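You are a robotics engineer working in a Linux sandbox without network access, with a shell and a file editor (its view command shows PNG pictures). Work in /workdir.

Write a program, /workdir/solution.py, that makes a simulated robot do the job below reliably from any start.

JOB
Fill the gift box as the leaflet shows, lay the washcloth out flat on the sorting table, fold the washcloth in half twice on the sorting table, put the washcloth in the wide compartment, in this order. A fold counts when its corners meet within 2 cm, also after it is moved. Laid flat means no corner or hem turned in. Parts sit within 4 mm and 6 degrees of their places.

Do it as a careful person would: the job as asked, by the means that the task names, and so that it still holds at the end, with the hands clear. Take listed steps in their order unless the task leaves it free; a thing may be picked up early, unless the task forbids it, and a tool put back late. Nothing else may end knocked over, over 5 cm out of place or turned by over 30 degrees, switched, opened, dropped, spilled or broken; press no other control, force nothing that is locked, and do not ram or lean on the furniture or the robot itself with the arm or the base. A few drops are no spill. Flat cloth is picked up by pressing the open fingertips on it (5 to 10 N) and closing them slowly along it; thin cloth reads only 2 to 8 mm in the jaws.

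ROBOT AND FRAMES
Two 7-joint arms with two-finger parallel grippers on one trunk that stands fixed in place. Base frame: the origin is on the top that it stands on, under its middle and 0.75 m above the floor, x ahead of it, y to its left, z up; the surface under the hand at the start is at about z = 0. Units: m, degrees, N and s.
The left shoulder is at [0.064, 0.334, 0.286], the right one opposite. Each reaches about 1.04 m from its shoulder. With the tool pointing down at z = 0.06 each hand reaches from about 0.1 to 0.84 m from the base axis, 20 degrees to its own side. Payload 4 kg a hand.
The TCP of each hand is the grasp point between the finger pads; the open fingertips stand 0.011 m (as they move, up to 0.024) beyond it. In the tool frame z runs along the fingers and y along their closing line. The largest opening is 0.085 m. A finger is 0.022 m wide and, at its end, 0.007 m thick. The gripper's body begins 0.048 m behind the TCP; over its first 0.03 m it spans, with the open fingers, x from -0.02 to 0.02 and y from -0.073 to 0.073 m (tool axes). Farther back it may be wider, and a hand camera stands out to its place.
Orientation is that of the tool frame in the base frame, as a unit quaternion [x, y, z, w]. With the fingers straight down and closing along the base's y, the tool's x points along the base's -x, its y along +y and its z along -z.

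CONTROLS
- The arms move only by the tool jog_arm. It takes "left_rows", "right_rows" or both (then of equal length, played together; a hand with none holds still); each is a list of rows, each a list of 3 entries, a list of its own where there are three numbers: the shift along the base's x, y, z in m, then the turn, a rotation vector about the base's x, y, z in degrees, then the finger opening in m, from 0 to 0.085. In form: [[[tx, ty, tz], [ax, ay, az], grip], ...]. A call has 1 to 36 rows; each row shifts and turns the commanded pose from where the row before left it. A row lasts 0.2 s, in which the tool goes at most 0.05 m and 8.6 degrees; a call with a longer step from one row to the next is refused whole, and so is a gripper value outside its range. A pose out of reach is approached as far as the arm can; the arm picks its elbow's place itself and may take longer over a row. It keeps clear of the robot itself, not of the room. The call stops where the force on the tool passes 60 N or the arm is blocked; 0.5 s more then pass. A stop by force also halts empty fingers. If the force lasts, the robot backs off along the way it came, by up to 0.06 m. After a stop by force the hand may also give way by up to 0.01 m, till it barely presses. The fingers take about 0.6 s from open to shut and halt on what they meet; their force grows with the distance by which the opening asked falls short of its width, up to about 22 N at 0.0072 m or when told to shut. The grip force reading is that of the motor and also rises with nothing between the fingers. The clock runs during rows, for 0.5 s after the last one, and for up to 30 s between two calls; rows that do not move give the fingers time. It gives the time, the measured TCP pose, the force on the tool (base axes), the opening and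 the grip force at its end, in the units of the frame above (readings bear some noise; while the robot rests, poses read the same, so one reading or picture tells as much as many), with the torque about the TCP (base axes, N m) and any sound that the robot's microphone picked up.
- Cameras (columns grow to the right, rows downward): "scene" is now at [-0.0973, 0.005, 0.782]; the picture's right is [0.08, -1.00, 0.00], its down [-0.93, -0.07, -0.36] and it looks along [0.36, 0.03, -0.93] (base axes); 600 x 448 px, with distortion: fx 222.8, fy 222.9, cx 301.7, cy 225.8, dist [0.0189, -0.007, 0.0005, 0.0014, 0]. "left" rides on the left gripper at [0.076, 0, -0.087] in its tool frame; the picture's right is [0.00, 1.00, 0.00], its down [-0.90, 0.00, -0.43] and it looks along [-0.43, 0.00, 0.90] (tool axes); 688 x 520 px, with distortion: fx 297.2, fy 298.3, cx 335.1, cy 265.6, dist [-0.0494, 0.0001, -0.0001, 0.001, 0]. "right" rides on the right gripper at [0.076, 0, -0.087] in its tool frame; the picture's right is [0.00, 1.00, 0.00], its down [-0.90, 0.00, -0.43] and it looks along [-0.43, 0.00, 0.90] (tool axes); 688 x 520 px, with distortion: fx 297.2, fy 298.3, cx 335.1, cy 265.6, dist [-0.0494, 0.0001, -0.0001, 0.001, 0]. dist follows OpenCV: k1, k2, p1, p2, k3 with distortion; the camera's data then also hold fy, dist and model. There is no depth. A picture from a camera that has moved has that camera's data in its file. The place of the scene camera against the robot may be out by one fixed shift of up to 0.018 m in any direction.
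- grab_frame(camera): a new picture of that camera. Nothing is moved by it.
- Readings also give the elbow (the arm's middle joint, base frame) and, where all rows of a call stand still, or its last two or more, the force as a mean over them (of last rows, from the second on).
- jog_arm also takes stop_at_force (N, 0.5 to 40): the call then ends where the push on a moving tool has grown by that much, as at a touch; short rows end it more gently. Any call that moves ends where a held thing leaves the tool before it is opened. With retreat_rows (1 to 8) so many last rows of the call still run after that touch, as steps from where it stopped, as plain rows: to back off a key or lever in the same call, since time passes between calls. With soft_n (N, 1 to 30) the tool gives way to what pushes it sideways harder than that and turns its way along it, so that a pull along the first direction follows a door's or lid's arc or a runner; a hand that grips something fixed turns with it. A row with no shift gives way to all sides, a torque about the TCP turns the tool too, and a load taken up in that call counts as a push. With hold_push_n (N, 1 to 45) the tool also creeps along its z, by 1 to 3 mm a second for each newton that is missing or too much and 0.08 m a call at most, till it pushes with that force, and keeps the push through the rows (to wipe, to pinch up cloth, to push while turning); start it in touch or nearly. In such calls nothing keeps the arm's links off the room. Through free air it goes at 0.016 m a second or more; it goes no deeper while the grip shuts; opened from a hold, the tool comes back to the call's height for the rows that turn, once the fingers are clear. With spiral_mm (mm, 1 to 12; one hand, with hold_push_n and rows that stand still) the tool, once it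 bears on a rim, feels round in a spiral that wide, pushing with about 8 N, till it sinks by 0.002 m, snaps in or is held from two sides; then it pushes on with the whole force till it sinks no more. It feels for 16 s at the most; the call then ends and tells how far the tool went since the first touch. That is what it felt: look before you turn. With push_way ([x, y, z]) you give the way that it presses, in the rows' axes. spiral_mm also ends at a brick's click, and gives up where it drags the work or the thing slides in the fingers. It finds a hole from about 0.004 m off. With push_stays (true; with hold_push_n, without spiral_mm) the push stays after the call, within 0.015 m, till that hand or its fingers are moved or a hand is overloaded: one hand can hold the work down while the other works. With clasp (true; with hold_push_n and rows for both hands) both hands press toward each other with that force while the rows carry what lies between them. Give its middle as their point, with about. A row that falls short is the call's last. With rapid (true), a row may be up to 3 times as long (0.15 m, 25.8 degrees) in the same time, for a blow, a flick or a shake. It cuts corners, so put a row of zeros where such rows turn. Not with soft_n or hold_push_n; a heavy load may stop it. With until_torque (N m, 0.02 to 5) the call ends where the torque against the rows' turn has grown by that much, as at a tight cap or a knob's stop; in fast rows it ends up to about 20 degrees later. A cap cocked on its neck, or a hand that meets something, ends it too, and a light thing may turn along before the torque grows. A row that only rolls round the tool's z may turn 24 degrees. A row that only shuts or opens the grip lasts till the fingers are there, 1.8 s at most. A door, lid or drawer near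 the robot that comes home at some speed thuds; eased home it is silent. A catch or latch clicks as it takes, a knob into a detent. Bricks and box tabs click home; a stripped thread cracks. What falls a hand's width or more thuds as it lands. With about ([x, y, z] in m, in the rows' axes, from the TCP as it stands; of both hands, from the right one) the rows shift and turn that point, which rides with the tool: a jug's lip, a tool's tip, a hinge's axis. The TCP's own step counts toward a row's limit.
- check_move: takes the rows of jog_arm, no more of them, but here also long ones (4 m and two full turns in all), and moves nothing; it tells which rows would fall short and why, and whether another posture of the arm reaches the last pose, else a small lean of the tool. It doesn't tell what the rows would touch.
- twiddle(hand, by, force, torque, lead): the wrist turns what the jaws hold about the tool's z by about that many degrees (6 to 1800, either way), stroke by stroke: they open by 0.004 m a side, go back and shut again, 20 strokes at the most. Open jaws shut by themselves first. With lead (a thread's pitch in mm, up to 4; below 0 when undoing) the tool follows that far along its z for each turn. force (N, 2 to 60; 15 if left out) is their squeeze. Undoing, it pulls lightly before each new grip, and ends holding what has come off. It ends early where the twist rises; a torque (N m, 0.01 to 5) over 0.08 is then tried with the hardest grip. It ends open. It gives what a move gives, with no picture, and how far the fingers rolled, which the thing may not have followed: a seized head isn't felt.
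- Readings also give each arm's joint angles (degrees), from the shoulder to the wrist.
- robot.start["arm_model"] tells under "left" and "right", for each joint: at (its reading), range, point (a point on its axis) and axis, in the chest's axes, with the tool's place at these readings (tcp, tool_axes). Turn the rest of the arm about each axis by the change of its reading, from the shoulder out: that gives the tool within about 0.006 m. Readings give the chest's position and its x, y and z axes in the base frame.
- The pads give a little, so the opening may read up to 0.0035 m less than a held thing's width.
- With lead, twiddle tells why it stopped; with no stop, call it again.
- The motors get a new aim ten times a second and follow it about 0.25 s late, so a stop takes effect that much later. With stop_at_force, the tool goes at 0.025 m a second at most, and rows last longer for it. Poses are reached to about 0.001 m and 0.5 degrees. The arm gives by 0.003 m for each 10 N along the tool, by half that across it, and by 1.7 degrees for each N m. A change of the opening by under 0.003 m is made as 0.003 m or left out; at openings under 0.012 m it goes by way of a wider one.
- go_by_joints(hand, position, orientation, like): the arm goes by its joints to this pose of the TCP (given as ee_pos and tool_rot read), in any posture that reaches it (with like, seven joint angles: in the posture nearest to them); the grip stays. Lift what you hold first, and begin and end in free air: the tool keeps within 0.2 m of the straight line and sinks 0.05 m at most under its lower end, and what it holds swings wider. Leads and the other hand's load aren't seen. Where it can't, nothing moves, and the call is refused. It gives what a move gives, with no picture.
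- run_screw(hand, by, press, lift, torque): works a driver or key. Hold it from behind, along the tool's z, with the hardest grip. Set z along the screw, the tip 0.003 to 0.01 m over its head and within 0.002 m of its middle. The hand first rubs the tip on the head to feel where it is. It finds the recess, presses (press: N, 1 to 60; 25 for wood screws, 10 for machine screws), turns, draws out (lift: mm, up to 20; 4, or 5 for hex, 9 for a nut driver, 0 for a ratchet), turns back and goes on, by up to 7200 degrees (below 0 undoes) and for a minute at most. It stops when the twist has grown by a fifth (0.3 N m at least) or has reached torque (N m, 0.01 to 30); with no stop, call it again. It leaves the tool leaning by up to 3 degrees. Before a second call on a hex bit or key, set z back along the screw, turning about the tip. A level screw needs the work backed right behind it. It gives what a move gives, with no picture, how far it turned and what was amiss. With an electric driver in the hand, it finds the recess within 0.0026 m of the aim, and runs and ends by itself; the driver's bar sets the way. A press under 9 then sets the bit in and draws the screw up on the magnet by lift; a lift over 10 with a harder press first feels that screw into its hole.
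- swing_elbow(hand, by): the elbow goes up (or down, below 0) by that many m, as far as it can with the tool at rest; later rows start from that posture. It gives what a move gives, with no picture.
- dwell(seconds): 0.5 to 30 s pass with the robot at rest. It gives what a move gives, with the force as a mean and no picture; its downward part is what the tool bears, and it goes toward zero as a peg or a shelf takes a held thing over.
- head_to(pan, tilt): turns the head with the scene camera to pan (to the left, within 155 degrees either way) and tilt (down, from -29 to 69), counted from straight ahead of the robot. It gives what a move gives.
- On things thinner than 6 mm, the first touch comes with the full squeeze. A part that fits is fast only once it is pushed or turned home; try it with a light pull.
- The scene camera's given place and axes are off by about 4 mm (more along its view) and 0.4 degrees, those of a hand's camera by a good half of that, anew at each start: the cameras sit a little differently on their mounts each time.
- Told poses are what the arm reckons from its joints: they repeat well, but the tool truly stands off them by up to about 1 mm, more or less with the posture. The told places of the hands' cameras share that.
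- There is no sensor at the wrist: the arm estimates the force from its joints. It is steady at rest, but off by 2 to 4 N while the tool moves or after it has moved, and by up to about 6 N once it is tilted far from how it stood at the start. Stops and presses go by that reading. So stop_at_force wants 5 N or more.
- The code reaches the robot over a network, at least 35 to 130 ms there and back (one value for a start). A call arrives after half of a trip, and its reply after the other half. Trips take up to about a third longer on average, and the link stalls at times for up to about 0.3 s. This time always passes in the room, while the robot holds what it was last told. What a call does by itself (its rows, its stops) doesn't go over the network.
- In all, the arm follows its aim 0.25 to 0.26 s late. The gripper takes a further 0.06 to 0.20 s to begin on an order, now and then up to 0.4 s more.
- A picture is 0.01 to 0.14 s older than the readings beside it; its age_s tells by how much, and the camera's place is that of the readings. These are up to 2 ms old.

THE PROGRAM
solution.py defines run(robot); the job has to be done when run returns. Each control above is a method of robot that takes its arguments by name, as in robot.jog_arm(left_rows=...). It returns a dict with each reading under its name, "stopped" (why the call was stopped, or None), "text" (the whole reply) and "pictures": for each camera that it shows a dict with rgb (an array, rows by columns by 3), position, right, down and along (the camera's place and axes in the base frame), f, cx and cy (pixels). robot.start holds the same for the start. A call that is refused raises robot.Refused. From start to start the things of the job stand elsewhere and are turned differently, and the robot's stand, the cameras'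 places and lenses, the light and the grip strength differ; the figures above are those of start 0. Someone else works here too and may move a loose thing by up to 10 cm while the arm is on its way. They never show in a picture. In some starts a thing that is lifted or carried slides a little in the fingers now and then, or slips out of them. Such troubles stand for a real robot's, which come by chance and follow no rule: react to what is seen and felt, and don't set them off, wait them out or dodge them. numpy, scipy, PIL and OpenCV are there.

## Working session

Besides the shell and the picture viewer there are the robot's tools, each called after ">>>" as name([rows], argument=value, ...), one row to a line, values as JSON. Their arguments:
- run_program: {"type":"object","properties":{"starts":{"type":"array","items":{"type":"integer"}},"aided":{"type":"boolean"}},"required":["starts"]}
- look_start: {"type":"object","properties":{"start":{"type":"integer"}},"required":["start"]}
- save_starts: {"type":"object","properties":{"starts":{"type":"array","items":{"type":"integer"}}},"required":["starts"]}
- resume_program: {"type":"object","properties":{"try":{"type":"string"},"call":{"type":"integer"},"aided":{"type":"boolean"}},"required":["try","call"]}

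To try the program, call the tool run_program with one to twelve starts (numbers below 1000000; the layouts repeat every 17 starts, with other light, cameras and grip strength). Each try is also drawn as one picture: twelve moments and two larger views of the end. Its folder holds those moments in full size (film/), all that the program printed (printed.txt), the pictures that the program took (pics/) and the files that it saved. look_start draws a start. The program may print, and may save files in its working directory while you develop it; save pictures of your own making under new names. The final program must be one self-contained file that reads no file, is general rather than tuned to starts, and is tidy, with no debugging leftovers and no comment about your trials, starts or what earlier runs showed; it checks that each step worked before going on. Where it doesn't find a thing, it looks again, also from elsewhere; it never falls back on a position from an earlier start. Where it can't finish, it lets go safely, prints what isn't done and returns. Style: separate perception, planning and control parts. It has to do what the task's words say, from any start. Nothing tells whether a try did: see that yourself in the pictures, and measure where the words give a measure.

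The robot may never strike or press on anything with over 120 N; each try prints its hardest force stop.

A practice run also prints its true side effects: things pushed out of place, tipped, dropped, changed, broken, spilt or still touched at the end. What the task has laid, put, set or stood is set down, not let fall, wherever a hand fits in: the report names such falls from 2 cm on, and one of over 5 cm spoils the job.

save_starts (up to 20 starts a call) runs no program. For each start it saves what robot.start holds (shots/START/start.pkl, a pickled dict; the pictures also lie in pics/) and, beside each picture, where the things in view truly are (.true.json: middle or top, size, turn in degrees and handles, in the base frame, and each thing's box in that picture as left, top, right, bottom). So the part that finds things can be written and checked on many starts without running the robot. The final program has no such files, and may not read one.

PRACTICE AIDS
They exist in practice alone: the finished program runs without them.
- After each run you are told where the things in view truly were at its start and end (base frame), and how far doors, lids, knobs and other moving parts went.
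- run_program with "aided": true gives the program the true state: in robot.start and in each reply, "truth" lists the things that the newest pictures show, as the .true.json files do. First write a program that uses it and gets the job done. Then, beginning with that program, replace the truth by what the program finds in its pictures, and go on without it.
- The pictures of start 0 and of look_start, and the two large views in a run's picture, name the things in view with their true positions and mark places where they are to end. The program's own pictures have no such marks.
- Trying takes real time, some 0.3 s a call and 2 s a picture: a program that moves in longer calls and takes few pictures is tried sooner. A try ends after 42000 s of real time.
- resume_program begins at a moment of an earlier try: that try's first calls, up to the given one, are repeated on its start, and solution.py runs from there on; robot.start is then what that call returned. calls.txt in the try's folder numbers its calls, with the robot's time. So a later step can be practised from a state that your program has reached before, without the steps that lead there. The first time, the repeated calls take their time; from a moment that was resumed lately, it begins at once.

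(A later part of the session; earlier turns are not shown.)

>>> run_program(starts=[189,190,201,202,203,204,205,206,207,208,209,210], aided=true)

```text
start 189: the program ran to its end; ended at 246 s after 161 calls; force stops 0; side effects: none; picture: runs/143_start189/film.png
truly, at the start (base frame, m): long strip middle [0.531, -0.516, 0.028], turned -45.0 degrees; short strip middle [0.46, -0.587, 0.028], turned -45.0 degrees; short strip middle [0.495, -0.551, 0.028], turned -45.0 degrees; pink jar middle [0.418, -0.633, 0.04], turned -7.0 degrees; yellow jar middle [0.42, -0.769, 0.04], turned -88.0 degrees; green jar middle [0.365, -0.58, 0.04], turned -32.0 degrees; purple jar middle [0.311, -0.633, 0.04], turned -107.0 degrees; orange jar middle [0.475, -0.717, 0.04], turned 19.0 degrees; blue jar middle [0.364, -0.686, 0.04], turned -82.0 degrees; washcloth middle [0.06, -0.143, 0.022], its own corners [[0.095, -0.177, 0.003], [0.057, -0.065, 0.007], [0.008, -0.168, 0.035], [0.061, -0.25, 0.003]], 28% lying open; sorting table top [0.327, -0.224, 0.0], turned -45.0 degrees; wide compartment top [0.33, -0.417, 0.01], turned -45.0 degrees; gift leaflet middle [0.392, -0.066, 0.133], turned -60.0 degrees; gift box middle [0.292, -0.455, 0.031], turned -45.0 degrees; gift board middle [0.371, -0.534, 0.01], turned -45.0 degrees
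truly, at the end (base frame, m): long strip middle [0.534, -0.522, 0.028], turned -46.0 degrees; short strip middle [0.461, -0.59, 0.028], turned -45.0 degrees; short strip middle [0.497, -0.555, 0.028], turned -45.0 degrees; pink jar middle [0.42, -0.635, 0.04], turned -8.0 degrees; yellow jar middle [0.421, -0.772, 0.04], turned -88.0 degrees; green jar middle [0.367, -0.582, 0.04], turned -33.0 degrees; purple jar middle [0.313, -0.635, 0.04], turned -108.0 degrees; orange jar middle [0.477, -0.72, 0.04], turned 18.0 degrees; blue jar middle [0.366, -0.689, 0.04], turned -83.0 degrees; washcloth middle [0.06, -0.143, 0.022], its own corners [[0.095, -0.177, 0.003], [0.057, -0.065, 0.007], [0.008, -0.168, 0.035], [0.061, -0.25, 0.003]], 28% lying open; sorting table top [0.327, -0.224, 0.0], turned -45.0 degrees; wide compartment top [0.335, -0.419, 0.01], turned -46.0 degrees; gift board middle [0.373, -0.537, 0.01], turned -46.0 degrees; gift box middle [0.297, -0.457, 0.031], turned -46.0 degrees; teal t-shirt middle [0.571, -0.824, 0.037], its own corners (two of the hem, then the upper outer ends) [[0.627, -0.88, 0.002], [0.567, -0.836, 0.001], [0.603, -0.723, 0.001], [0.551, -0.92, 0.001]], the middle of its top edge [0.521, -0.755, 0.005], 19% lying open; gift leaflet middle [0.392, -0.066, 0.133], turned -60.0 degrees

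start 190: the program ran to its end; ended at 784 s after 431 calls; force stops 0; side effects: none; picture: runs/143_start190/film.png
truly, at the start (base frame, m): long strip middle [0.495, -0.481, 0.028], turned -45.0 degrees; short strip middle [0.424, -0.552, 0.028], turned -45.0 degrees; short strip middle [0.46, -0.516, 0.028], turned -45.0 degrees; pink jar middle [0.383, -0.598, 0.04], turned -7.0 degrees; yellow jar middle [0.367, -0.757, 0.038], turned -60.0 degrees; green jar middle [0.33, -0.544, 0.04], turned -32.0 degrees; purple jar middle [0.276, -0.598, 0.04], turned -107.0 degrees; orange jar middle [0.436, -0.651, 0.04], turned 18.0 degrees; blue jar middle [0.329, -0.651, 0.04], turned -82.0 degrees; washcloth middle [-0.035, -0.178, 0.021], its own corners [[0.001, -0.212, 0.003], [-0.044, -0.108, 0.005], [-0.097, -0.195, 0.03], [-0.029, -0.287, 0.003]], 28% lying open; sorting table top [0.292, -0.189, 0.0], turned -45.0 degrees; wide compartment top [0.295, -0.381, 0.01], turned -45.0 degrees; gift leaflet middle [0.433, -0.083, 0.133], turned -54.0 degrees; gift board middle [0.336, -0.499, 0.01], turned -45.0 degrees; gift box middle [0.257, -0.419, 0.031], turned -45.0 degrees
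truly, at the end (base frame, m): long strip middle [0.195, -0.481, 0.03], turned -45.0 degrees; short strip middle [0.215, -0.501, 0.03], turned 44.0 degrees; pink jar middle [0.174, -0.422, 0.043], turned -5.0 degrees; yellow jar middle [0.215, -0.463, 0.043], turned 1.0 degrees; green jar middle [0.255, -0.503, 0.043], turned -32.0 degrees; blue jar middle [0.218, -0.543, 0.043], turned -83.0 degrees; washcloth middle [0.289, -0.356, 0.023], its own corners [[0.298, -0.266, 0.016], [0.297, -0.264, 0.022], [0.295, -0.276, 0.032], [0.29, -0.27, 0.013]], 25% lying open; sorting table top [0.292, -0.189, 0.0], turned -45.0 degrees; wide compartment top [0.296, -0.382, 0.01], turned -45.0 degrees; gift box middle [0.258, -0.419, 0.031], turned -45.0 degrees; gift board middle [0.336, -0.499, 0.01], turned -45.0 degrees; gift leaflet middle [0.443, -0.076, 0.133], turned -54.0 degrees
truly, parts that move: right drawer of the table slides from 0 (shut) to 310 (open) mm: 0 at the start, 0 to 0 on the way, 0 at the end

start 201: the program ran to its end; ended at 1083 s after 589 calls; force stops 0; side effects: none; picture: runs/143_start201/film.png
truly, at the start (base frame, m): long strip middle [0.566, -0.481, 0.028], turned -45.0 degrees; short strip middle [0.495, -0.551, 0.028], turned -45.0 degrees; short strip middle [0.531, -0.516, 0.028], turned -45.0 degrees; pink jar middle [0.443, -0.591, 0.04], turned -44.0 degrees; yellow jar middle [0.465, -0.754, 0.037], turned -105.0 degrees; green jar middle [0.388, -0.539, 0.04], turned 53.0 degrees; purple jar middle [0.347, -0.598, 0.04], turned -107.0 degrees; orange jar middle [0.507, -0.65, 0.04], turned 18.0 degrees; blue jar middle [0.4, -0.651, 0.04], turned -82.0 degrees; washcloth middle [0.119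, -0.148, 0.022], its own corners [[0.148, -0.187, 0.003], [0.133, -0.07, 0.007], [0.044, -0.151, 0.035], [0.115, -0.256, 0.003]], 30% lying open; sorting table top [0.362, -0.189, 0.0], turned -45.0 degrees; wide compartment top [0.365, -0.381, 0.01], turned -45.0 degrees; gift leaflet middle [0.446, -0.11, 0.133], turned -56.0 degrees; gift box middle [0.328, -0.419, 0.031], turned -45.0 degrees
truly, at the end (base frame, m): long strip middle [0.265, -0.481, 0.03], turned -45.0 degrees; short strip middle [0.245, -0.46, 0.03], turned -134.0 degrees; short strip middle [0.286, -0.501, 0.03], turned -135.0 degrees; pink jar middle [0.243, -0.421, 0.043], turned -44.0 degrees; yellow jar middle [0.283, -0.461, 0.043], turned -89.0 degrees; green jar middle [0.326, -0.505, 0.043], turned 52.0 degrees; purple jar middle [0.208, -0.459, 0.043], turned -109.0 degrees; orange jar middle [0.247, -0.499, 0.043], turned 17.0 degrees; blue jar middle [0.287, -0.543, 0.043], turned -79.0 degrees; washcloth middle [0.359, -0.356, 0.024], its own corners [[0.358, -0.273, 0.013], [0.356, -0.274, 0.031], [0.368, -0.266, 0.016], [0.356, -0.275, 0.017]], 26% lying open; sorting table top [0.362, -0.189, 0.0], turned -45.0 degrees; wide compartment top [0.366, -0.382, 0.01], turned -45.0 degrees; gift box middle [0.328, -0.42, 0.031], turned -45.0 degrees; gift leaflet middle [0.461, -0.101, 0.133], turned -56.0 degrees; gift board middle [0.407, -0.499, 0.01], turned -45.0 degrees

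start 202: the program ran to its end; ended at 1755 s after 939 calls; force stops 0; side effects: none; picture: runs/143_start202/film.png
truly, at the start (base frame, m): long strip middle [0.566, -0.481, 0.028], turned -45.0 degrees; short strip middle [0.495, -0.551, 0.028], turned -45.0 degrees; short strip middle [0.531, -0.516, 0.028], turned -45.0 degrees; pink jar middle [0.453, -0.597, 0.04], turned -7.0 degrees; yellow jar middle [0.468, -0.726, 0.04], turned 151.0 degrees; green jar middle [0.4, -0.544, 0.04], turned -32.0 degrees; purple jar middle [0.347, -0.598, 0.04], turned -107.0 degrees; orange jar middle [0.507, -0.65, 0.04], turned 18.0 degrees; blue jar middle [0.4, -0.651, 0.04], turned -82.0 degrees; washcloth middle [0.074, -0.16, 0.022], its own corners [[0.108, -0.195, 0.003], [0.073, -0.082, 0.006], [0.002, -0.173, 0.032], [0.076, -0.266, 0.003]], 29% lying open; sorting table top [0.362, -0.189, 0.0], turned -45.0 degrees; wide compartment top [0.365, -0.381, 0.01], turned -45.0 degrees; gift leaflet middle [0.462, -0.073, 0.133], turned -45.0 degrees; gift board middle [0.407, -0.498, 0.01], turned -45.0 degrees; gift box middle [0.328, -0.419, 0.031], turned -45.0 degrees
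truly, at the end (base frame, m): long strip middle [0.265, -0.482, 0.03], turned -45.0 degrees; short strip middle [0.245, -0.461, 0.03], turned -135.0 degrees; short strip middle [0.284, -0.502, 0.03], turned -135.0 degrees; pink jar middle [0.243, -0.423, 0.043], turned -7.0 degrees; yellow jar middle [0.284, -0.464, 0.043], turned 150.0 degrees; green jar middle [0.324, -0.504, 0.043], turned -34.0 degrees; purple jar middle [0.206, -0.461, 0.043], turned -109.0 degrees; orange jar middle [0.246, -0.501, 0.043], turned 16.0 degrees; washcloth middle [0.357, -0.361, 0.023], its own corners [[0.358, -0.275, 0.017], [0.356, -0.278, 0.013], [0.362, -0.275, 0.036], [0.364, -0.267, 0.02]], 26% lying open; sorting table top [0.362, -0.189, 0.0], turned -45.0 degrees; wide compartment top [0.365, -0.383, 0.01], turned -45.0 degrees; gift box middle [0.327, -0.421, 0.031], turned -45.0 degrees; gift board middle [0.407, -0.499, 0.01], turned -45.0 degrees; gift leaflet middle [0.462, -0.073, 0.133], turned -45.0 degrees

start 203: the program ran to its end; ended at 646 s after 361 calls; force stops 0; side effects: none; picture: runs/143_start203/film.png
truly, at the start (base frame, m): long strip middle [0.566, -0.481, 0.028], turned -45.0 degrees; short strip middle [0.495, -0.551, 0.028], turned -45.0 degrees; short strip middle [0.531, -0.516, 0.028], turned -45.0 degrees; pink jar middle [0.453, -0.597, 0.04], turned -7.0 degrees; yellow jar middle [0.442, -0.737, 0.04], turned -15.0 degrees; green jar middle [0.4, -0.544, 0.04], turned -32.0 degrees; purple jar middle [0.333, -0.623, 0.04], turned -76.0 degrees; orange jar middle [0.54, -0.656, 0.04], turned 41.0 degrees; blue jar middle [0.386, -0.677, 0.04], turned 130.0 degrees; washcloth middle [0.128, -0.146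, 0.021], its own corners [[0.155, -0.189, 0.003], [0.143, -0.074, 0.003], [0.061, -0.136, 0.031], [0.096, -0.255, 0.003]], 29% lying open; sorting table top [0.362, -0.189, 0.0], turned -45.0 degrees; wide compartment top [0.365, -0.381, 0.01], turned -45.0 degrees; gift leaflet middle [0.407, -0.04, 0.133], turned -58.0 degrees; gift box middle [0.328, -0.419, 0.031], turned -45.0 degrees; gift board middle [0.407, -0.498, 0.01], turned -45.0 degrees
truly, at the end (base frame, m): long strip middle [0.265, -0.482, 0.03], turned -45.0 degrees; short strip middle [0.245, -0.461, 0.03], turned -133.0 degrees; short strip middle [0.286, -0.503, 0.03], turned -135.0 degrees; pink jar middle [0.243, -0.423, 0.043], turned -8.0 degrees; yellow jar middle [0.284, -0.463, 0.043], turned -15.0 degrees; green jar middle [0.323, -0.504, 0.043], turned -33.0 degrees; purple jar middle [0.205, -0.46, 0.043], turned -77.0 degrees; orange jar middle [0.246, -0.501, 0.043], turned 39.0 degrees; blue jar middle [0.286, -0.543, 0.043], turned 126.0 degrees; washcloth middle [0.36, -0.357, 0.023], its own corners [[0.365, -0.271, 0.018], [0.359, -0.274, 0.013], [0.364, -0.277, 0.042], [0.362, -0.268, 0.022]], 25% lying open; sorting table top [0.362, -0.189, 0.0], turned -45.0 degrees; wide compartment top [0.365, -0.383, 0.01], turned -45.0 degrees; gift box middle [0.327, -0.42, 0.031], turned -45.0 degrees; gift board middle [0.407, -0.498, 0.01], turned -45.0 degrees; gift leaflet middle [0.416, -0.035, 0.133], turned -58.0 degrees
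truly, parts that move: right drawer of the table slides from 0 (shut) to 310 (open) mm: 0 at the start, 0 to 0 on the way, 0 at the end

start 204: the program ran to its end; ended at 713 s after 412 calls; force stops 0; side effects: none; picture: runs/143_start204/film.png
truly, at the start (base frame, m): long strip middle [0.566, -0.481, 0.028], turned -45.0 degrees; short strip middle [0.495, -0.551, 0.028], turned -45.0 degrees; short strip middle [0.531, -0.516, 0.028], turned -45.0 degrees; pink jar middle [0.453, -0.597, 0.04], turned -7.0 degrees; yellow jar middle [0.417, -0.743, 0.037], turned 25.0 degrees; green jar middle [0.4, -0.544, 0.04], turned -32.0 degrees; purple jar middle [0.347, -0.598, 0.04], turned -107.0 degrees; orange jar middle [0.54, -0.68, 0.037], turned 95.0 degrees; blue jar middle [0.4, -0.651, 0.04], turned -82.0 degrees; washcloth middle [0.089, -0.157, 0.021], its own corners [[0.121, -0.195, 0.003], [0.082, -0.085, 0.005], [0.023, -0.172, 0.03], [0.092, -0.267, 0.003]], 28% lying open; sorting table top [0.362, -0.189, 0.0], turned -45.0 degrees; wide compartment top [0.365, -0.381, 0.01], turned -45.0 degrees; gift leaflet middle [0.389, -0.051, 0.133], turned -35.0 degrees; gift box middle [0.328, -0.419, 0.031], turned -45.0 degrees; gift board middle [0.407, -0.498, 0.01], turned -45.0 degrees
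truly, at the end (base frame, m): long strip middle [0.266, -0.48, 0.03], turned -45.0 degrees; short strip middle [0.246, -0.459, 0.03], turned -133.0 degrees; pink jar middle [0.244, -0.42, 0.043], turned -8.0 degrees; yellow jar middle [0.286, -0.461, 0.043], turned 26.0 degrees; purple jar middle [0.208, -0.458, 0.043], turned -109.0 degrees; orange jar middle [0.247, -0.498, 0.043], turned 174.0 degrees; washcloth middle [0.36, -0.356, 0.023], its own corners [[0.367, -0.271, 0.016], [0.355, -0.276, 0.013], [0.36, -0.271, 0.034], [0.369, -0.265, 0.021]], 26% lying open; sorting table top [0.362, -0.189, 0.0], turned -45.0 degrees; wide compartment top [0.367, -0.381, 0.01], turned -45.0 degrees; gift box middle [0.329, -0.419, 0.031], turned -45.0 degrees; gift board middle [0.407, -0.498, 0.01], turned -45.0 degrees; gift leaflet middle [0.409, -0.03, 0.133], turned -39.0 degrees
truly, parts that move: right drawer of the table slides from 0 (shut) to 310 (open) mm: 0 at the start, 0 to 0 on the way, 0 at the end

start 205: the program ran to its end; ended at 923 s after 509 calls; force stops 0; side effects: none; picture: runs/143_start205/film.png
truly, at the start (base frame, m): long strip middle [0.566, -0.481, 0.028], turned -45.0 degrees; short strip middle [0.495, -0.551, 0.028], turned -45.0 degrees; short strip middle [0.531, -0.516, 0.028], turned -45.0 degrees; pink jar middle [0.453, -0.597, 0.04], turned -7.0 degrees; yellow jar middle [0.435, -0.718, 0.04], turned 44.0 degrees; green jar middle [0.4, -0.544, 0.04], turned -32.0 degrees; purple jar middle [0.347, -0.598, 0.04], turned -107.0 degrees; orange jar middle [0.539, -0.65, 0.04], turned -29.0 degrees; blue jar middle [0.4, -0.651, 0.04], turned -82.0 degrees; washcloth middle [0.146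, -0.147, 0.02], its own corners [[0.178, -0.186, 0.003], [0.157, -0.073, 0.005], [0.041, -0.063, 0.007], [0.15, -0.263, 0.003]], 34% lying open; sorting table top [0.362, -0.189, 0.0], turned -45.0 degrees; wide compartment top [0.365, -0.381, 0.01], turned -45.0 degrees; gift leaflet middle [0.466, -0.08, 0.133], turned -48.0 degrees; gift board middle [0.407, -0.498, 0.01], turned -45.0 degrees; gift box middle [0.328, -0.419, 0.031], turned -45.0 degrees; teal t-shirt middle [0.607, -0.788, 0.037], its own corners (two of the hem, then the upper outer ends) [[0.662, -0.845, 0.002], [0.603, -0.801, 0.001], [0.638, -0.688, 0.001], [0.586, -0.885, 0.001]], the middle of its top edge [0.557, -0.72, 0.005], 19% lying open
truly, at the end (base frame, m): long strip middle [0.268, -0.481, 0.03], turned -45.0 degrees; short strip middle [0.248, -0.461, 0.03], turned -135.0 degrees; short strip middle [0.289, -0.502, 0.03], turned -135.0 degrees; pink jar middle [0.246, -0.422, 0.043], turned -8.0 degrees; yellow jar middle [0.288, -0.464, 0.043], turned 45.0 degrees; green jar middle [0.327, -0.503, 0.043], turned -33.0 degrees; purple jar middle [0.209, -0.46, 0.043], turned -108.0 degrees; orange jar middle [0.251, -0.502, 0.043], turned -33.0 degrees; blue jar middle [0.289, -0.541, 0.043], turned -82.0 degrees; washcloth middle [0.362, -0.356, 0.023], its own corners [[0.366, -0.265, 0.019], [0.364, -0.269, 0.013], [0.362, -0.279, 0.04], [0.365, -0.266, 0.024]], 26% lying open; sorting table top [0.362, -0.189, 0.0], turned -45.0 degrees; wide compartment top [0.367, -0.381, 0.01], turned -45.0 degrees; gift box middle [0.33, -0.419, 0.031], turned -45.0 degrees; gift board middle [0.407, -0.498, 0.01], turned -45.0 degrees; gift leaflet middle [0.466, -0.08, 0.133],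 turned -48.0 degrees

start 206: the program ran to its end; ended at 602 s after 338 calls; force stops 0; side effects: none; picture: runs/143_start206/film.png
truly, at the start (base frame, m): long strip middle [0.531, -0.516, 0.028], turned -45.0 degrees; short strip middle [0.46, -0.587, 0.028], turned -45.0 degrees; short strip middle [0.495, -0.551, 0.028], turned -45.0 degrees; pink jar middle [0.418, -0.633, 0.04], turned -7.0 degrees; yellow jar middle [0.42, -0.769, 0.04], turned -88.0 degrees; green jar middle [0.365, -0.58, 0.04], turned -32.0 degrees; purple jar middle [0.311, -0.633, 0.04], turned -107.0 degrees; orange jar middle [0.475, -0.717, 0.04], turned 19.0 degrees; blue jar middle [0.364, -0.686, 0.04], turned -82.0 degrees; washcloth middle [0.06, -0.143, 0.022], its own corners [[0.095, -0.177, 0.003], [0.057, -0.065, 0.007], [0.008, -0.168, 0.035], [0.061, -0.25, 0.003]], 28% lying open; sorting table top [0.327, -0.224, 0.0], turned -45.0 degrees; wide compartment top [0.33, -0.417, 0.01], turned -45.0 degrees; gift leaflet middle [0.392, -0.066, 0.133], turned -60.0 degrees; gift board middle [0.371, -0.534, 0.01], turned -45.0 degrees; gift box middle [0.292, -0.455, 0.031], turned -45.0 degrees; teal t-shirt middle [0.571, -0.824, 0.037], its own corners (two of the hem, then the upper outer ends) [[0.627, -0.88, 0.002], [0.567, -0.836, 0.001], [0.603, -0.723, 0.001], [0.551, -0.92, 0.001]], the middle of its top edge [0.521, -0.755, 0.005], 19% lying open
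truly, at the end (base frame, m): pink jar middle [0.211, -0.457, 0.043], turned -7.0 degrees; washcloth middle [0.324, -0.391, 0.023], its own corners [[0.335, -0.303, 0.016], [0.328, -0.308, 0.013], [0.325, -0.306, 0.032], [0.332, -0.299, 0.021]], 27% lying open; sorting table top [0.327, -0.224, 0.0], turned -45.0 degrees; wide compartment top [0.331, -0.417, 0.01], turned -45.0 degrees; gift box middle [0.293, -0.455, 0.031], turned -45.0 degrees; gift board middle [0.371, -0.534, 0.01], turned -45.0 degrees; gift leaflet middle [0.421, -0.046, 0.133], turned -57.0 degrees

start 207: the program ran to its end; ended at 1088 s after 602 calls; force stops 0; side effects: none; picture: runs/143_start207/film.png
truly, at the start (base frame, m): long strip middle [0.495, -0.481, 0.028], turned -45.0 degrees; short strip middle [0.424, -0.551, 0.028], turned -45.0 degrees; short strip middle [0.46, -0.516, 0.028], turned -45.0 degrees; pink jar middle [0.383, -0.597, 0.04], turned -7.0 degrees; yellow jar middle [0.367, -0.757, 0.038], turned -60.0 degrees; green jar middle [0.33, -0.544, 0.04], turned -32.0 degrees; purple jar middle [0.276, -0.598, 0.04], turned -107.0 degrees; orange jar middle [0.436, -0.65, 0.04], turned 18.0 degrees; blue jar middle [0.329, -0.651, 0.04], turned -82.0 degrees; washcloth middle [-0.035, -0.178, 0.021], its own corners [[0.001, -0.212, 0.003], [-0.044, -0.108, 0.005], [-0.097, -0.195, 0.03], [-0.029, -0.287, 0.003]], 28% lying open; sorting table top [0.292, -0.189, 0.0], turned -45.0 degrees; wide compartment top [0.295, -0.381, 0.01], turned -45.0 degrees; gift leaflet middle [0.433, -0.083, 0.133], turned -54.0 degrees; teal t-shirt middle [0.536, -0.788, 0.037], its own corners (two of the hem, then the upper outer ends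) [[0.592, -0.845, 0.002], [0.532, -0.801, 0.001], [0.567, -0.688, 0.001], [0.515, -0.885, 0.001]], the middle of its top edge [0.486, -0.72, 0.005], 19% lying open; gift board middle [0.336, -0.498, 0.01], turned -45.0 degrees; gift box middle [0.257, -0.419, 0.031], turned -45.0 degrees
truly, at the end (base frame, m): long strip middle [0.194, -0.482, 0.03], turned -45.0 degrees; short strip middle [0.174, -0.462, 0.03], turned 45.0 degrees; short strip middle [0.214, -0.503, 0.03], turned -135.0 degrees; pink jar middle [0.172, -0.423, 0.043], turned -7.0 degrees; yellow jar middle [0.213, -0.464, 0.043], turned 13.0 degrees; green jar middle [0.254, -0.504, 0.043], turned -47.0 degrees; purple jar middle [0.135, -0.462, 0.043], turned -107.0 degrees; orange jar middle [0.174, -0.5, 0.043], turned 18.0 degrees; blue jar middle [0.216, -0.544, 0.043], turned -81.0 degrees; washcloth middle [0.159, -0.207, 0.011], its own corners [[-0.001, -0.129, 0.024], [0.176, -0.17, 0.003], [0.265, -0.209, 0.033], [0.181, -0.217, 0.005]], 56% lying open; sorting table top [0.292, -0.189, 0.0], turned -45.0 degrees; wide compartment top [0.294, -0.383, 0.01], turned -45.0 degrees; gift box middle [0.256, -0.421, 0.031], turned -45.0 degrees; gift board middle [0.336, -0.499, 0.01], turned -45.0 degrees; gift leaflet middle [0.442, -0.077, 0.133], turned -54.0 degrees; teal t-shirt middle [0.536, -0.788, 0.037], its own corners (two of the hem, then the upper outer ends) [[0.592, -0.845, 0.002], [0.532, -0.801, 0.001], [0.567, -0.688, 0.001], [0.515, -0.885, 0.001]], the middle of its top edge [0.486, -0.72, 0.005], 19% lying open
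truly, parts that move: right drawer of the table slides from 0 (shut) to 310 (open) mm: 0 at the start, 0 to 0 on the way, 0 at the end

start 208: the program ran to its end; ended at 1909 s after 1017 calls; force stops 0; side effects: none; picture: runs/143_start208/film.png
truly, at the start (base frame, m): long strip middle [0.495, -0.481, 0.028], turned -45.0 degrees; short strip middle [0.424, -0.552, 0.028], turned -45.0 degrees; short strip middle [0.46, -0.516, 0.028], turned -45.0 degrees; pink jar middle [0.383, -0.598, 0.04], turned -7.0 degrees; yellow jar middle [0.382, -0.704, 0.04], turned -57.0 degrees; green jar middle [0.33, -0.544, 0.04], turned -32.0 degrees; purple jar middle [0.255, -0.61, 0.04], turned -39.0 degrees; orange jar middle [0.436, -0.651, 0.04], turned 18.0 degrees; blue jar middle [0.329, -0.651, 0.04], turned -82.0 degrees; washcloth middle [0.009, -0.158, 0.021], its own corners [[0.045, -0.189, 0.003], [-0.006, -0.085, 0.007], [-0.056, -0.184, 0.033], [0.035, -0.26, 0.003]], 28% lying open; sorting table top [0.292, -0.189, 0.0], turned -45.0 degrees; wide compartment top [0.295, -0.381, 0.01], turned -45.0 degrees; gift leaflet middle [0.394, -0.053, 0.133], turned -59.0 degrees; teal t-shirt middle [0.536, -0.788, 0.037], its own corners (two of the hem, then the upper outer ends) [[0.591, -0.845, 0.002], [0.532, -0.801, 0.001], [0.567, -0.688, 0.001], [0.515, -0.885, 0.001]], the middle of its top edge [0.486, -0.72, 0.005], 19% lying open; gift board middle [0.336, -0.499, 0.01], turned -45.0 degrees
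truly, at the end (base frame, m): long strip middle [0.195, -0.48, 0.03], turned -45.0 degrees; pink jar middle [0.173, -0.422, 0.043], turned -8.0 degrees; yellow jar middle [0.214, -0.462, 0.043], turned -57.0 degrees; green jar middle [0.254, -0.5, 0.043], turned -34.0 degrees; washcloth middle [0.29, -0.355, 0.022], its own corners [[0.284, -0.274, 0.013], [0.289, -0.269, 0.024], [0.291, -0.267, 0.031], [0.282, -0.276, 0.036]], 26% lying open; sorting table top [0.292, -0.189, 0.0], turned -45.0 degrees; wide compartment top [0.295, -0.381, 0.01], turned -45.0 degrees; gift box middle [0.257, -0.419, 0.031], turned -45.0 degrees; gift board middle [0.336, -0.499, 0.01], turned -45.0 degrees; gift leaflet middle [0.416, -0.036, 0.133], turned -57.0 degrees

start 209: the program ran to its end; ended at 751 s after 407 calls; force stops 0; side effects: none; picture: runs/143_start209/film.png
truly, at the start (base frame, m): long strip middle [0.566, -0.481, 0.028], turned -45.0 degrees; short strip middle [0.495, -0.552, 0.028], turned -45.0 degrees; short strip middle [0.53, -0.516, 0.028], turned -45.0 degrees; pink jar middle [0.453, -0.598, 0.04], turned -7.0 degrees; yellow jar middle [0.438, -0.725, 0.04], turned 116.0 degrees; green jar middle [0.4, -0.544, 0.04], turned -32.0 degrees; purple jar middle [0.346, -0.598, 0.04], turned -107.0 degrees; orange jar middle [0.506, -0.651, 0.04], turned 18.0 degrees; blue jar middle [0.4, -0.651, 0.04], turned -82.0 degrees; washcloth middle [0.15, -0.116, 0.02], its own corners [[0.182, -0.159, 0.003], [0.171, -0.043, 0.003], [0.082, -0.111, 0.027], [0.125, -0.224, 0.003]], 32% lying open; sorting table top [0.362, -0.189, 0.0], turned -45.0 degrees; wide compartment top [0.365, -0.381, 0.01], turned -45.0 degrees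; gift leaflet middle [0.398, -0.02, 0.133], turned -28.0 degrees; gift board middle [0.407, -0.499, 0.01], turned -45.0 degrees; gift box middle [0.327, -0.419, 0.031], turned -45.0 degrees; teal t-shirt middle [0.606, -0.788, 0.037], its own corners (two of the hem, then the upper outer ends) [[0.662, -0.845, 0.002], [0.602, -0.801, 0.001], [0.638, -0.688, 0.001], [0.586, -0.885, 0.001]], the middle of its top edge [0.556, -0.72, 0.005], 19% lying open
truly, at the end (base frame, m): long strip middle [0.268, -0.481, 0.03], turned -45.0 degrees; short strip middle [0.248, -0.46, 0.03], turned -135.0 degrees; short strip middle [0.288, -0.502, 0.03], turned -136.0 degrees; pink jar middle [0.245, -0.422, 0.043], turned -8.0 degrees; yellow jar middle [0.287, -0.463, 0.043], turned 116.0 degrees; green jar middle [0.326, -0.503, 0.043], turned -33.0 degrees; purple jar middle [0.208, -0.459, 0.043], turned -108.0 degrees; orange jar middle [0.247, -0.499, 0.043], turned 16.0 degrees; blue jar middle [0.289, -0.542, 0.043], turned -80.0 degrees; washcloth middle [0.365, -0.349, 0.023], its own corners [[0.364, -0.266, 0.031], [0.368, -0.264, 0.026], [0.367, -0.266, 0.019], [0.366, -0.265, 0.013]], 24% lying open; sorting table top [0.362, -0.189, 0.0], turned -45.0 degrees; wide compartment top [0.367, -0.381, 0.01], turned -45.0 degrees; gift box middle [0.329, -0.419, 0.031], turned -45.0 degrees; gift board middle [0.407, -0.498, 0.01], turned -45.0 degrees; gift leaflet middle [0.411, -0.006, 0.133], turned -31.0 degrees

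start 210: the program ran to its end; ended at 911 s after 501 calls; force stops 0; side effects: none; picture: runs/143_start210/film.png
truly, at the start (base frame, m): long strip middle [0.566, -0.481, 0.028], turned -45.0 degrees; short strip middle [0.495, -0.551, 0.028], turned -45.0 degrees; short strip middle [0.531, -0.516, 0.028], turned -45.0 degrees; pink jar middle [0.453, -0.597, 0.04], turned -7.0 degrees; yellow jar middle [0.468, -0.716, 0.04], turned 130.0 degrees; green jar middle [0.4, -0.544, 0.04], turned -32.0 degrees; purple jar middle [0.347, -0.598, 0.04], turned -107.0 degrees; orange jar middle [0.507, -0.65, 0.04], turned 18.0 degrees; blue jar middle [0.4, -0.651, 0.04], turned -82.0 degrees; washcloth middle [0.132, -0.18, 0.022], its own corners [[0.159, -0.218, 0.003], [0.134, -0.101, 0.007], [0.063, -0.196, 0.032], [0.135, -0.285, 0.003]], 27% lying open; sorting table top [0.362, -0.189, 0.0], turned -45.0 degrees; wide compartment top [0.365, -0.381, 0.01], turned -45.0 degrees; gift leaflet middle [0.423, -0.079, 0.133], turned -38.0 degrees; gift box middle [0.328, -0.419, 0.031], turned -45.0 degrees; gift board middle [0.407, -0.498, 0.01], turned -45.0 degrees
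truly, at the end (base frame, m): long strip middle [0.267, -0.481, 0.03], turned -45.0 degrees; short strip middle [0.247, -0.461, 0.03], turned -135.0 degrees; short strip middle [0.287, -0.502, 0.03], turned -135.0 degrees; pink jar middle [0.246, -0.421, 0.043], turned -8.0 degrees; yellow jar middle [0.287, -0.464, 0.043], turned 130.0 degrees; green jar middle [0.327, -0.502, 0.043], turned -33.0 degrees; purple jar middle [0.207, -0.459, 0.043], turned -108.0 degrees; orange jar middle [0.247, -0.5, 0.043], turned 17.0 degrees; blue jar middle [0.289, -0.543, 0.043], turned -82.0 degrees; washcloth middle [0.362, -0.352, 0.023], its own corners [[0.367, -0.264, 0.027], [0.358, -0.272, 0.017], [0.365, -0.266, 0.013], [0.355, -0.276, 0.032]], 24% lying open; sorting table top [0.362, -0.189, 0.0], turned -45.0 degrees; wide compartment top [0.367, -0.382, 0.01], turned -45.0 degrees; gift box middle [0.329, -0.419, 0.031], turned -45.0 degrees; gift board middle [0.407, -0.498, 0.01], turned -45.0 degrees; gift leaflet middle [0.443, -0.06, 0.133], turned -42.0 degrees
```

```bash
cd /workdir; for d in runs/143_*; do echo $d; grep -E "another try|starts over|GAP|Done|Not done|righting|Error|adjust|handed|once more" $d/log.txt | tr -s ' ' | cut -c1-130; done
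```

```text
runs/143_start189
[12] handed back 9.999897265738217e-05 [-0.3, 0.0, -0.1] y0.3 t0/0.4@43 op 0.0026
[12] The long strip needs another try: the right arm fell short
[17] handed back 0.010999043931864412 [-1.2, -0.2, 0.0] y-0.1 t1/0.3@-102 op 0.0026
[17] The long strip needs another try: the right arm fell short
[22] handed back 0.011899999095427466 [-0.9, 0.2, 0.1] y0.2 t0/0.4@147 op 0.0026
[22] The long strip needs another try: the right arm fell short
[27] handed back 0.0001999591723249386 [-0.2, -0.1, 0.8] y-0.5 t1/0.1@129 op 0.0026
[27] The long strip needs another try: the right arm fell short
[32] handed back 0.010499899702653304 [-1.2, -0.2, 0.5] y0.2 t0/0.2@47 op 0.0026
[32] The long strip needs another try: the right arm fell short
[37] handed back 0.00039999999999999064 [-0.9, -0.0, -0.4] y0.2 t0/0.3@-95 op 0.0026
[37] The long strip needs another try: the right arm fell short
[38] Not done: fill the gift box; lay the washcloth flat, fold it twice and put it in the box (the long strip is not in the box).
runs/143_start190
[29] handed back 0.0009071531134022259 [0.1, 0.2, -0.4] y0.0 t2/0.1@94 op 0.0375
[68] The orange jar needs another try: it has fallen over where the hand does not get at it
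[106] GAP left 14 true 14 [ -0.5 8.5 13.2 141.9 -0. 134.4] u [11. 4. 3. 9.] v [ 5. 3. 1. 13.]
[113] GAP right 11 true 12 [ 3.5 14. 11.1 143.5 5. 134.7] u [15. 6. 5. 15.] v [ 5. 8. 5. 13.]
[113] Done: the box is filled and the folded washcloth lies in its wide compartment.
runs/143_start201
[29] handed back 0.00032148278532011243 [-0.5, 0.9, 0.2] y0.0 t2/0.1@-79 op 0.0381
[62] Flattening starts over: stopped in row 13 (left hand): the held thing left the tool; the commanded pose is now the measured o
[97] GAP left 17 true 15 [ -1. 13. 13.2 144.1 -3.5 135.4] u [16. 10. 3. 16.] v [ 2. 11. -2. 0.]
[104] GAP right 20 true 27 [ 1.5 9. 18.9 145. 8. 142.2] u [23. 5. 2. 9.] v [ 9. 29. 14. 10.]
[104] Folding starts over: the corners do not meet
[113] Flattening starts over: the cloth slipped out of the fingers
[127] GAP left 16 true 16 [ -1. 12. 4.4 139.2 -3. 135.5] u [11. 11. 1. 15.] v [ 4. 2. 6. -1.]
[134] GAP right 14 true 15 [ -1. 12.5 5.4 140. 13. 139.2] u [11. 14. -0. 14.] v [15. 15. 18. 14.]
[134] Done: the box is filled and the folded washcloth lies in its wide compartment.
runs/143_start202
[52] adjust orange jar 0.0
[78] GAP left 19 true 19 [ 2. 13. 19.7 147.4 -3.5 133.3] u [25. 17. 6. 15.] v [4. 1. 0. 6.]
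[78] Folding starts over: the corners do not meet
[95] Flattening starts over: stopped in row 14 (left hand): the held thing left the tool; the commanded pose is now the measured o
[104] Flattening starts over: the hands do not hold the ends of one hem
[126] GAP left 20 true 25 [ 2. 20.5 13.6 148. -3. 134.4] u [18. 11. 7. 21.] v [ 2. 4. -1. 20.]
[126] Folding starts over: the corners do not meet
[146] Folding starts over: stopped in row 13 (right hand): the held thing left the tool; the commanded pose is now the measured on
[158] Flattening starts over: no side corner landed in the open
[166] Flattening starts over: stopped in row 10 (left hand): the held thing left the tool; the commanded pose is now the measured 
[183] GAP left 15 true 17 [ 1.7 13. 16.4 145.7 -2.5 132.6] u [23. 19. 7. 13.] v [ 7. -0. 2. 4.]
[190] GAP right 17 true 14 [ 2. 12. 16.8 145.4 10. 143.1] u [17. 14. 4. 11.] v [15. 14. 13. 17.]
[190] Done: the box is filled and the folded washcloth lies in its wide compartment.
runs/143_start203
[52] adjust orange jar 0.0
[55] adjust yellow jar -0.006500000000000001
[82] GAP left 18 true 20 [ 1. 12.5 17.5 146. -0. 135.9] u [21. 13. 3. 13.] v [10. 4. 2. 12.]
[89] GAP right 15 true 9 [ 3.5 11.5 17.1 145.3 9. 140.6] u [13. 6. 6. 12.] v [13. 16. 12. 19.]
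[89] Done: the box is filled and the folded washcloth lies in its wide compartment.
runs/143_start204
[29] handed back 0.0011235580277698803 [-0.8, -1.5, -0.6] y0.0 t2/0.2@79 op 0.0372
[48] handed back 0.0022882655319663575 [0.6, 1.1, -0.8] y0.0 t4/0.2@140 op 0.0387
[55] The orange jar needs another try: it does not stand in its place
[74] adjust yellow jar -0.006500000000000001
[101] GAP left 16 true 14 [ -1.5 12. 9.1 141.5 1.5 139. ] u [ 6. 0. -0. 14.] v [11. 6. 2. 2.]
[108] GAP right 17 true 18 [ 3.5 15.5 20.2 148.8 8.5 133.8] u [22. 10. 4. 15.] v [10. 15. 12. 10.]
[108] Done: the box is filled and the folded washcloth lies in its wide compartment.
runs/143_start205
[60] Flattening starts over: no side corner landed in the open
[71] Flattening starts over: the cloth slipped out of the fingers
[84] Flattening starts over: no corner of the cloth is in sight
[105] GAP left 18 true 19 [ -4.5 10.5 7.1 139.8 -2.5 136.4] u [ 2. 1. -2. 14.] v [17. -2. 2. 6.]
[112] GAP right 15 true 15 [ 2.5 16.5 10.3 144.4 7.7 137.8] u [10. 6. 7. 18.] v [11. 9. 9. 16.]
[112] Done: the box is filled and the folded washcloth lies in its wide compartment.
runs/143_start206
[78] GAP left 16 true 11 [ -1.5 10. 12.3 142.1 -0. 136.9] u [14. 8. 3. 13.] v [4. 7. 2. 4.]
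[85] GAP right 14 true 10 [ 2.5 13.5 14. 144.8 8.5 140.4] u [12. 4. 3. 13.] v [14. 16. 11. 10.]
[85] Done: the box is filled and the folded washcloth lies in its wide compartment.
runs/143_start207
[27] The yellow jar needs another try: it has fallen over where the hand does not get at it
[34] handed back 0.000786128186358398 [1.6, -0.0, -0.3] y0.0 t1/0.2@90 op 0.0381
[98] Flattening starts over: no side corner landed in the open
[105] Flattening starts over: no side corner landed in the open
[107] Flattening starts over: the left arm fell short
[107] Flattening starts over: the left arm fell short
[107] Flattening starts over: the left arm fell short
[107] Flattening starts over: the left arm fell short
[107] Flattening starts over: the left arm fell short
[107] Flattening starts over: the left arm fell short
[107] Flattening starts over: the left arm fell short
[107] Flattening starts over: the left arm fell short
[107] Flattening starts over: the left arm fell short
[107] Flattening starts over: the left arm fell short
[107] Flattening starts over: the left arm fell short
[107] Flattening starts over: the left arm fell short
[107] Flattening starts over: the left arm fell short
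[107] Flattening starts over: the left arm fell short
[107] Flattening starts over: the left arm fell short
[107] Flattening starts over: the left arm fell short
[107] Flattening starts over: the left arm fell short
[107] Flattening starts over: the left arm fell short
[107] Flattening starts over: the left arm fell short
[107] Flattening starts over: the left arm fell short
[107] Flattening starts over: the left arm fell short
[107] Flattening starts over: the left arm fell short
[107] Flattening starts over: the left arm fell short
[107] Not done: lay the washcloth flat, fold it twice and put it in the box (the washcloth did not come to lie flat).
runs/143_start208
[66] Flattening starts over: no side corner landed in the open
[99] GAP left 22 true 14 [ -2. -1.5 19.5 140. 1.7 138.3] u [ 3. 1. 1. 14.] v [6. 9. 5. 3.]
[99] Folding starts over: the corners do not meet
[102] Flattening starts over: no corner came free
[106] Flattening starts over: stopped in row 13 (left hand): the held thing left the tool; the commanded pose is now the measured 
[118] Flattening starts over: the left arm fell short
[127] Flattening starts over: no corner of the cloth is in sight
[147] Flattening starts over: no side corner landed in the open
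[169] GAP left 25 true 14 [ -3. -3. 21.1 140.1 0.5 137.6] u [10. 6. -1. 12.] v [ 4. 13. 7. 3.]
[169] Folding starts over: the corners do not meet
[198] GAP left 15 true 14 [ -1.5 12. 9.3 141.7 -1. 134.5] u [ 7. 2. 1. 12.] v [ 9. 5. 1. 10.]
[205] GAP right 16 true 13 [ 0.5 16. 14.9 146.5 12. 137.8] u [14. 7. 5. 17.] v [14. 14. 14. 13.]
[205] Done: the box is filled and the folded washcloth lies in its wide compartment.
runs/143_start209
[64] Flattening starts over: the right arm fell short
[66] Flattening starts over: stopped in row 6 (left hand): the held thing left the tool; the commanded pose is now the measured on
[90] GAP left 13 true 11 [ -1.5 11.5 7.6 140.5 1. 134. ] u [ 6. 0. 0. 11.] v [4. 1. 1. 1.]
[97] GAP right 6 true 4 [ 8.5 13. 7. 141. 12. 136.8] u [11. 11. 9. 13.] v [14. 15. 14. 13.]
[97] Done: the box is filled and the folded washcloth lies in its wide compartment.
runs/143_start210
[70] Flattening starts over: no corner came free
[76] Flattening starts over: the cloth slipped out of the fingers
[104] GAP left 17 true 18 [ -2.5 13.5 0.3 137.9 1.5 136. ] u [ 1. 3. -2. 16.] v [5. 2. 5. 1.]
[111] GAP right 16 true 17 [ 1.5 17.5 2.4 140.9 10.5 134.8] u [ 6. 15. 3. 20.] v [13. 12. 13. 12.]
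[111] Done: the box is filled and the folded washcloth lies in its wide compartment.
```

```bash
cd /workdir && head -42 runs/143_start189/log.txt | tr -s ' ' | cut -c1-200
```

```text
[0] elbow right 0.215 -> 0.148 [-170.2, -34.7, -87.2, 81.8, -35.1, 98.3, -102.1] [-172.8, -25.0, -104.2, 82.0, -24.1, 91.3, -113.3] [0.673, -0.149, 0.36]
[5] box [0.529, -0.115, 0.0] -45.46514177771383 1.0 [-0.00094006 -0.00129981 0.00341821 0.00199844 -0.00079172 0.00773694]
[5] jog right t 28.5 [0.734, -0.118, 0.264] goal [0.75, -0.111, 0.273] yaw 58/45 F [-1.1 0.5 0.9] op 0.0851 the right arm fell short
[5] ['right hand out of reach, approached as far as the arm can: row 22 (row 22: joint 1 at its end (1 is at the shoulder); short by 0.008 m and 5.0 degrees)']
[5] elbow right 0.271 -> 0.263 [-175.5, -51.2, -86.8, 83.8, -51.9, 96.2, -39.6] [-175.4, -49.8, -88.8, 83.9, -50.4, 94.7, -40.6] [0.734, -0.118, 0.265]
[5] jog right t 30.2 [0.737, -0.116, 0.266] goal [0.75, -0.111, 0.273] yaw 56/45 F [-1.3 0.4 0.8] op 0.0851 the right arm fell short
[5] ['right hand out of reach, approached as far as the arm can: row 1 (row 1: joint 1 at its end (1 is at the shoulder); short by 0.006 m and 5.0 degrees)']
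[6] jog left t 33.3 [0.395, 0.061, 0.252] goal [0.469, -0.066, 0.201] yaw 139/135 F [-0.2 0.1 0.5] op 0.0851 the left arm fell short
[6] ['left hand out of reach, approached as far as the arm can: row 10 (row 10: the arm would meet the other arm; short by 0.029 m and 1.0 degrees)']
[6] jog left t 34.0 [0.395, 0.061, 0.252] goal [0.469, -0.066, 0.201] yaw 139/135 F [-0.2 0.2 0.4] op 0.0851 the left arm fell short
[6] ['left hand out of reach, approached as far as the arm can: row 1 (row 1: the arm would meet the other arm; short by 0.039 m and 1.0 degrees)']
[7] jog left t 38.3 [0.388, 0.071, 0.235] goal [0.385, 0.078, 0.223] yaw 182/210 F [-1.3 0.4 0.5] op 0.0851 the left arm fell short
[7] ['left hand out of reach, approached as far as the arm can: row 7 (row 7: the arm would meet the other arm; short by 0.004 m and 7.0 degrees)']
[7] elbow left 0.103 -> 0.103 [47.4, 49.8, -43.6, 53.7, 31.7, 83.8, -83.2] [47.3, 49.8, -43.6, 53.7, 31.7, 83.8, -83.1] [0.389, 0.071, 0.235]
[7] jog left t 40.0 [0.389, 0.071, 0.235] goal [0.385, 0.078, 0.223] yaw 182/210 F [-1.2 0.2 0.4] op 0.0851 the left arm fell short
[7] ['left hand out of reach, approached as far as the arm can: row 1 (row 1: the arm would meet the other arm; short by 0.004 m and 7.0 degrees)']
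[8] jog left t 42.9 [0.278, 0.259, 0.325] goal [0.212, 0.382, 0.38] yaw 161/150 F [-0.9 0.5 0.3] op 0.0851 stopped in row 7 (left hand): the arm was blocked (upper arm on something outside); the comma
[8] elbow left 0.118 -> 0.073 [15.0, 29.6, -53.6, 75.7, 23.2, 84.5, -47.5] [24.2, 24.9, -35.4, 76.1, 13.6, 82.0, -39.6] [0.278, 0.259, 0.325]
[8] long strip t 45.9
[9] rough [-0.8, 0.1, 0.0] y0.6 t0/0.0@45 28
[10] fine [-0.4, 0.7, 0.0] y0.6 t0/0.0@45 27
[10] grasp long strip Grasp(along=0.0, depth=0.024, lean=0, width=0.003, wide=0.013600000000000001) yaws 134 135 room 0.0120 0.0163
[10] gripped 0.0026 [0.4 2.9 0.8]
[11] box (array([ 0.2, -0. , 0. ]), '0.02', 61)
[11] above [0.3, 0.4, -0.2] y-0.4 t0/0.0@89 op 0.0026
[11] trim [-0.5 -0.1 -0.6] -0.16 -> [-0.5 -0. -0.5] -0.27
[11] jog right t 71.2 [0.53, -0.202, 0.079] goal [0.529, -0.203, 0.05] yaw 135/135 F [-1.4 0.5 2.6] op 0.0026 the right arm fell short
[11] ['right hand out of reach, approached as far as the arm can: row 7 (row 7: joint 1 at its end (1 is at the shoulder); short by 0.003 m and 0.0 degrees)']
[12] handed back 9.999897265738217e-05 [-0.3, 0.0, -0.1] y0.3 t0/0.4@43 op 0.0026
[12] The long strip needs another try: the right arm fell short
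[13] truth [([0.741, 0.01, 0.028], 0.0, 0)]
[14] rough [-0.0, -0.3, 0.0] y0.7 t0/0.0@45 28
[15] fine [-0.1, 0.4, 0.0] y0.9 t0/0.0@45 27
[15] grasp long strip Grasp(along=0.0, depth=0.024, lean=0, width=0.003, wide=0.013600000000000001) yaws 134 135 room 0.0120 0.0163
[15] gripped 0.0033 [-0.8 0.4 1.4]
[16] box (array([ 0.9, -0.6, 0. ]), '-0.02', 53)
[16] above [-0.7, -0.1, 0.4] y-0.5 t0/0.5@89 op 0.0026
[16] trim [-0.4 -0. 0. ] -0.29 -> [-0.3 0. 0.1] 0.18
[16] jog right t 103.8 [0.531, -0.201, 0.075] goal [0.53, -0.202, 0.05] yaw 135/135 F [-4.2 2.3 2. ] op 0.0026 the right arm fell short
[16] ['right hand out of reach, approached as far as the arm can: row 9 (row 9: joint 1 at its end (1 is at the shoulder); short by 0.003 m and 1.0 degrees)']
[17] handed back 0.010999043931864412 [-1.2, -0.2, 0.0] y-0.1 t1/0.3@-102 op 0.0026
[17] The long strip needs another try: the right arm fell short
```

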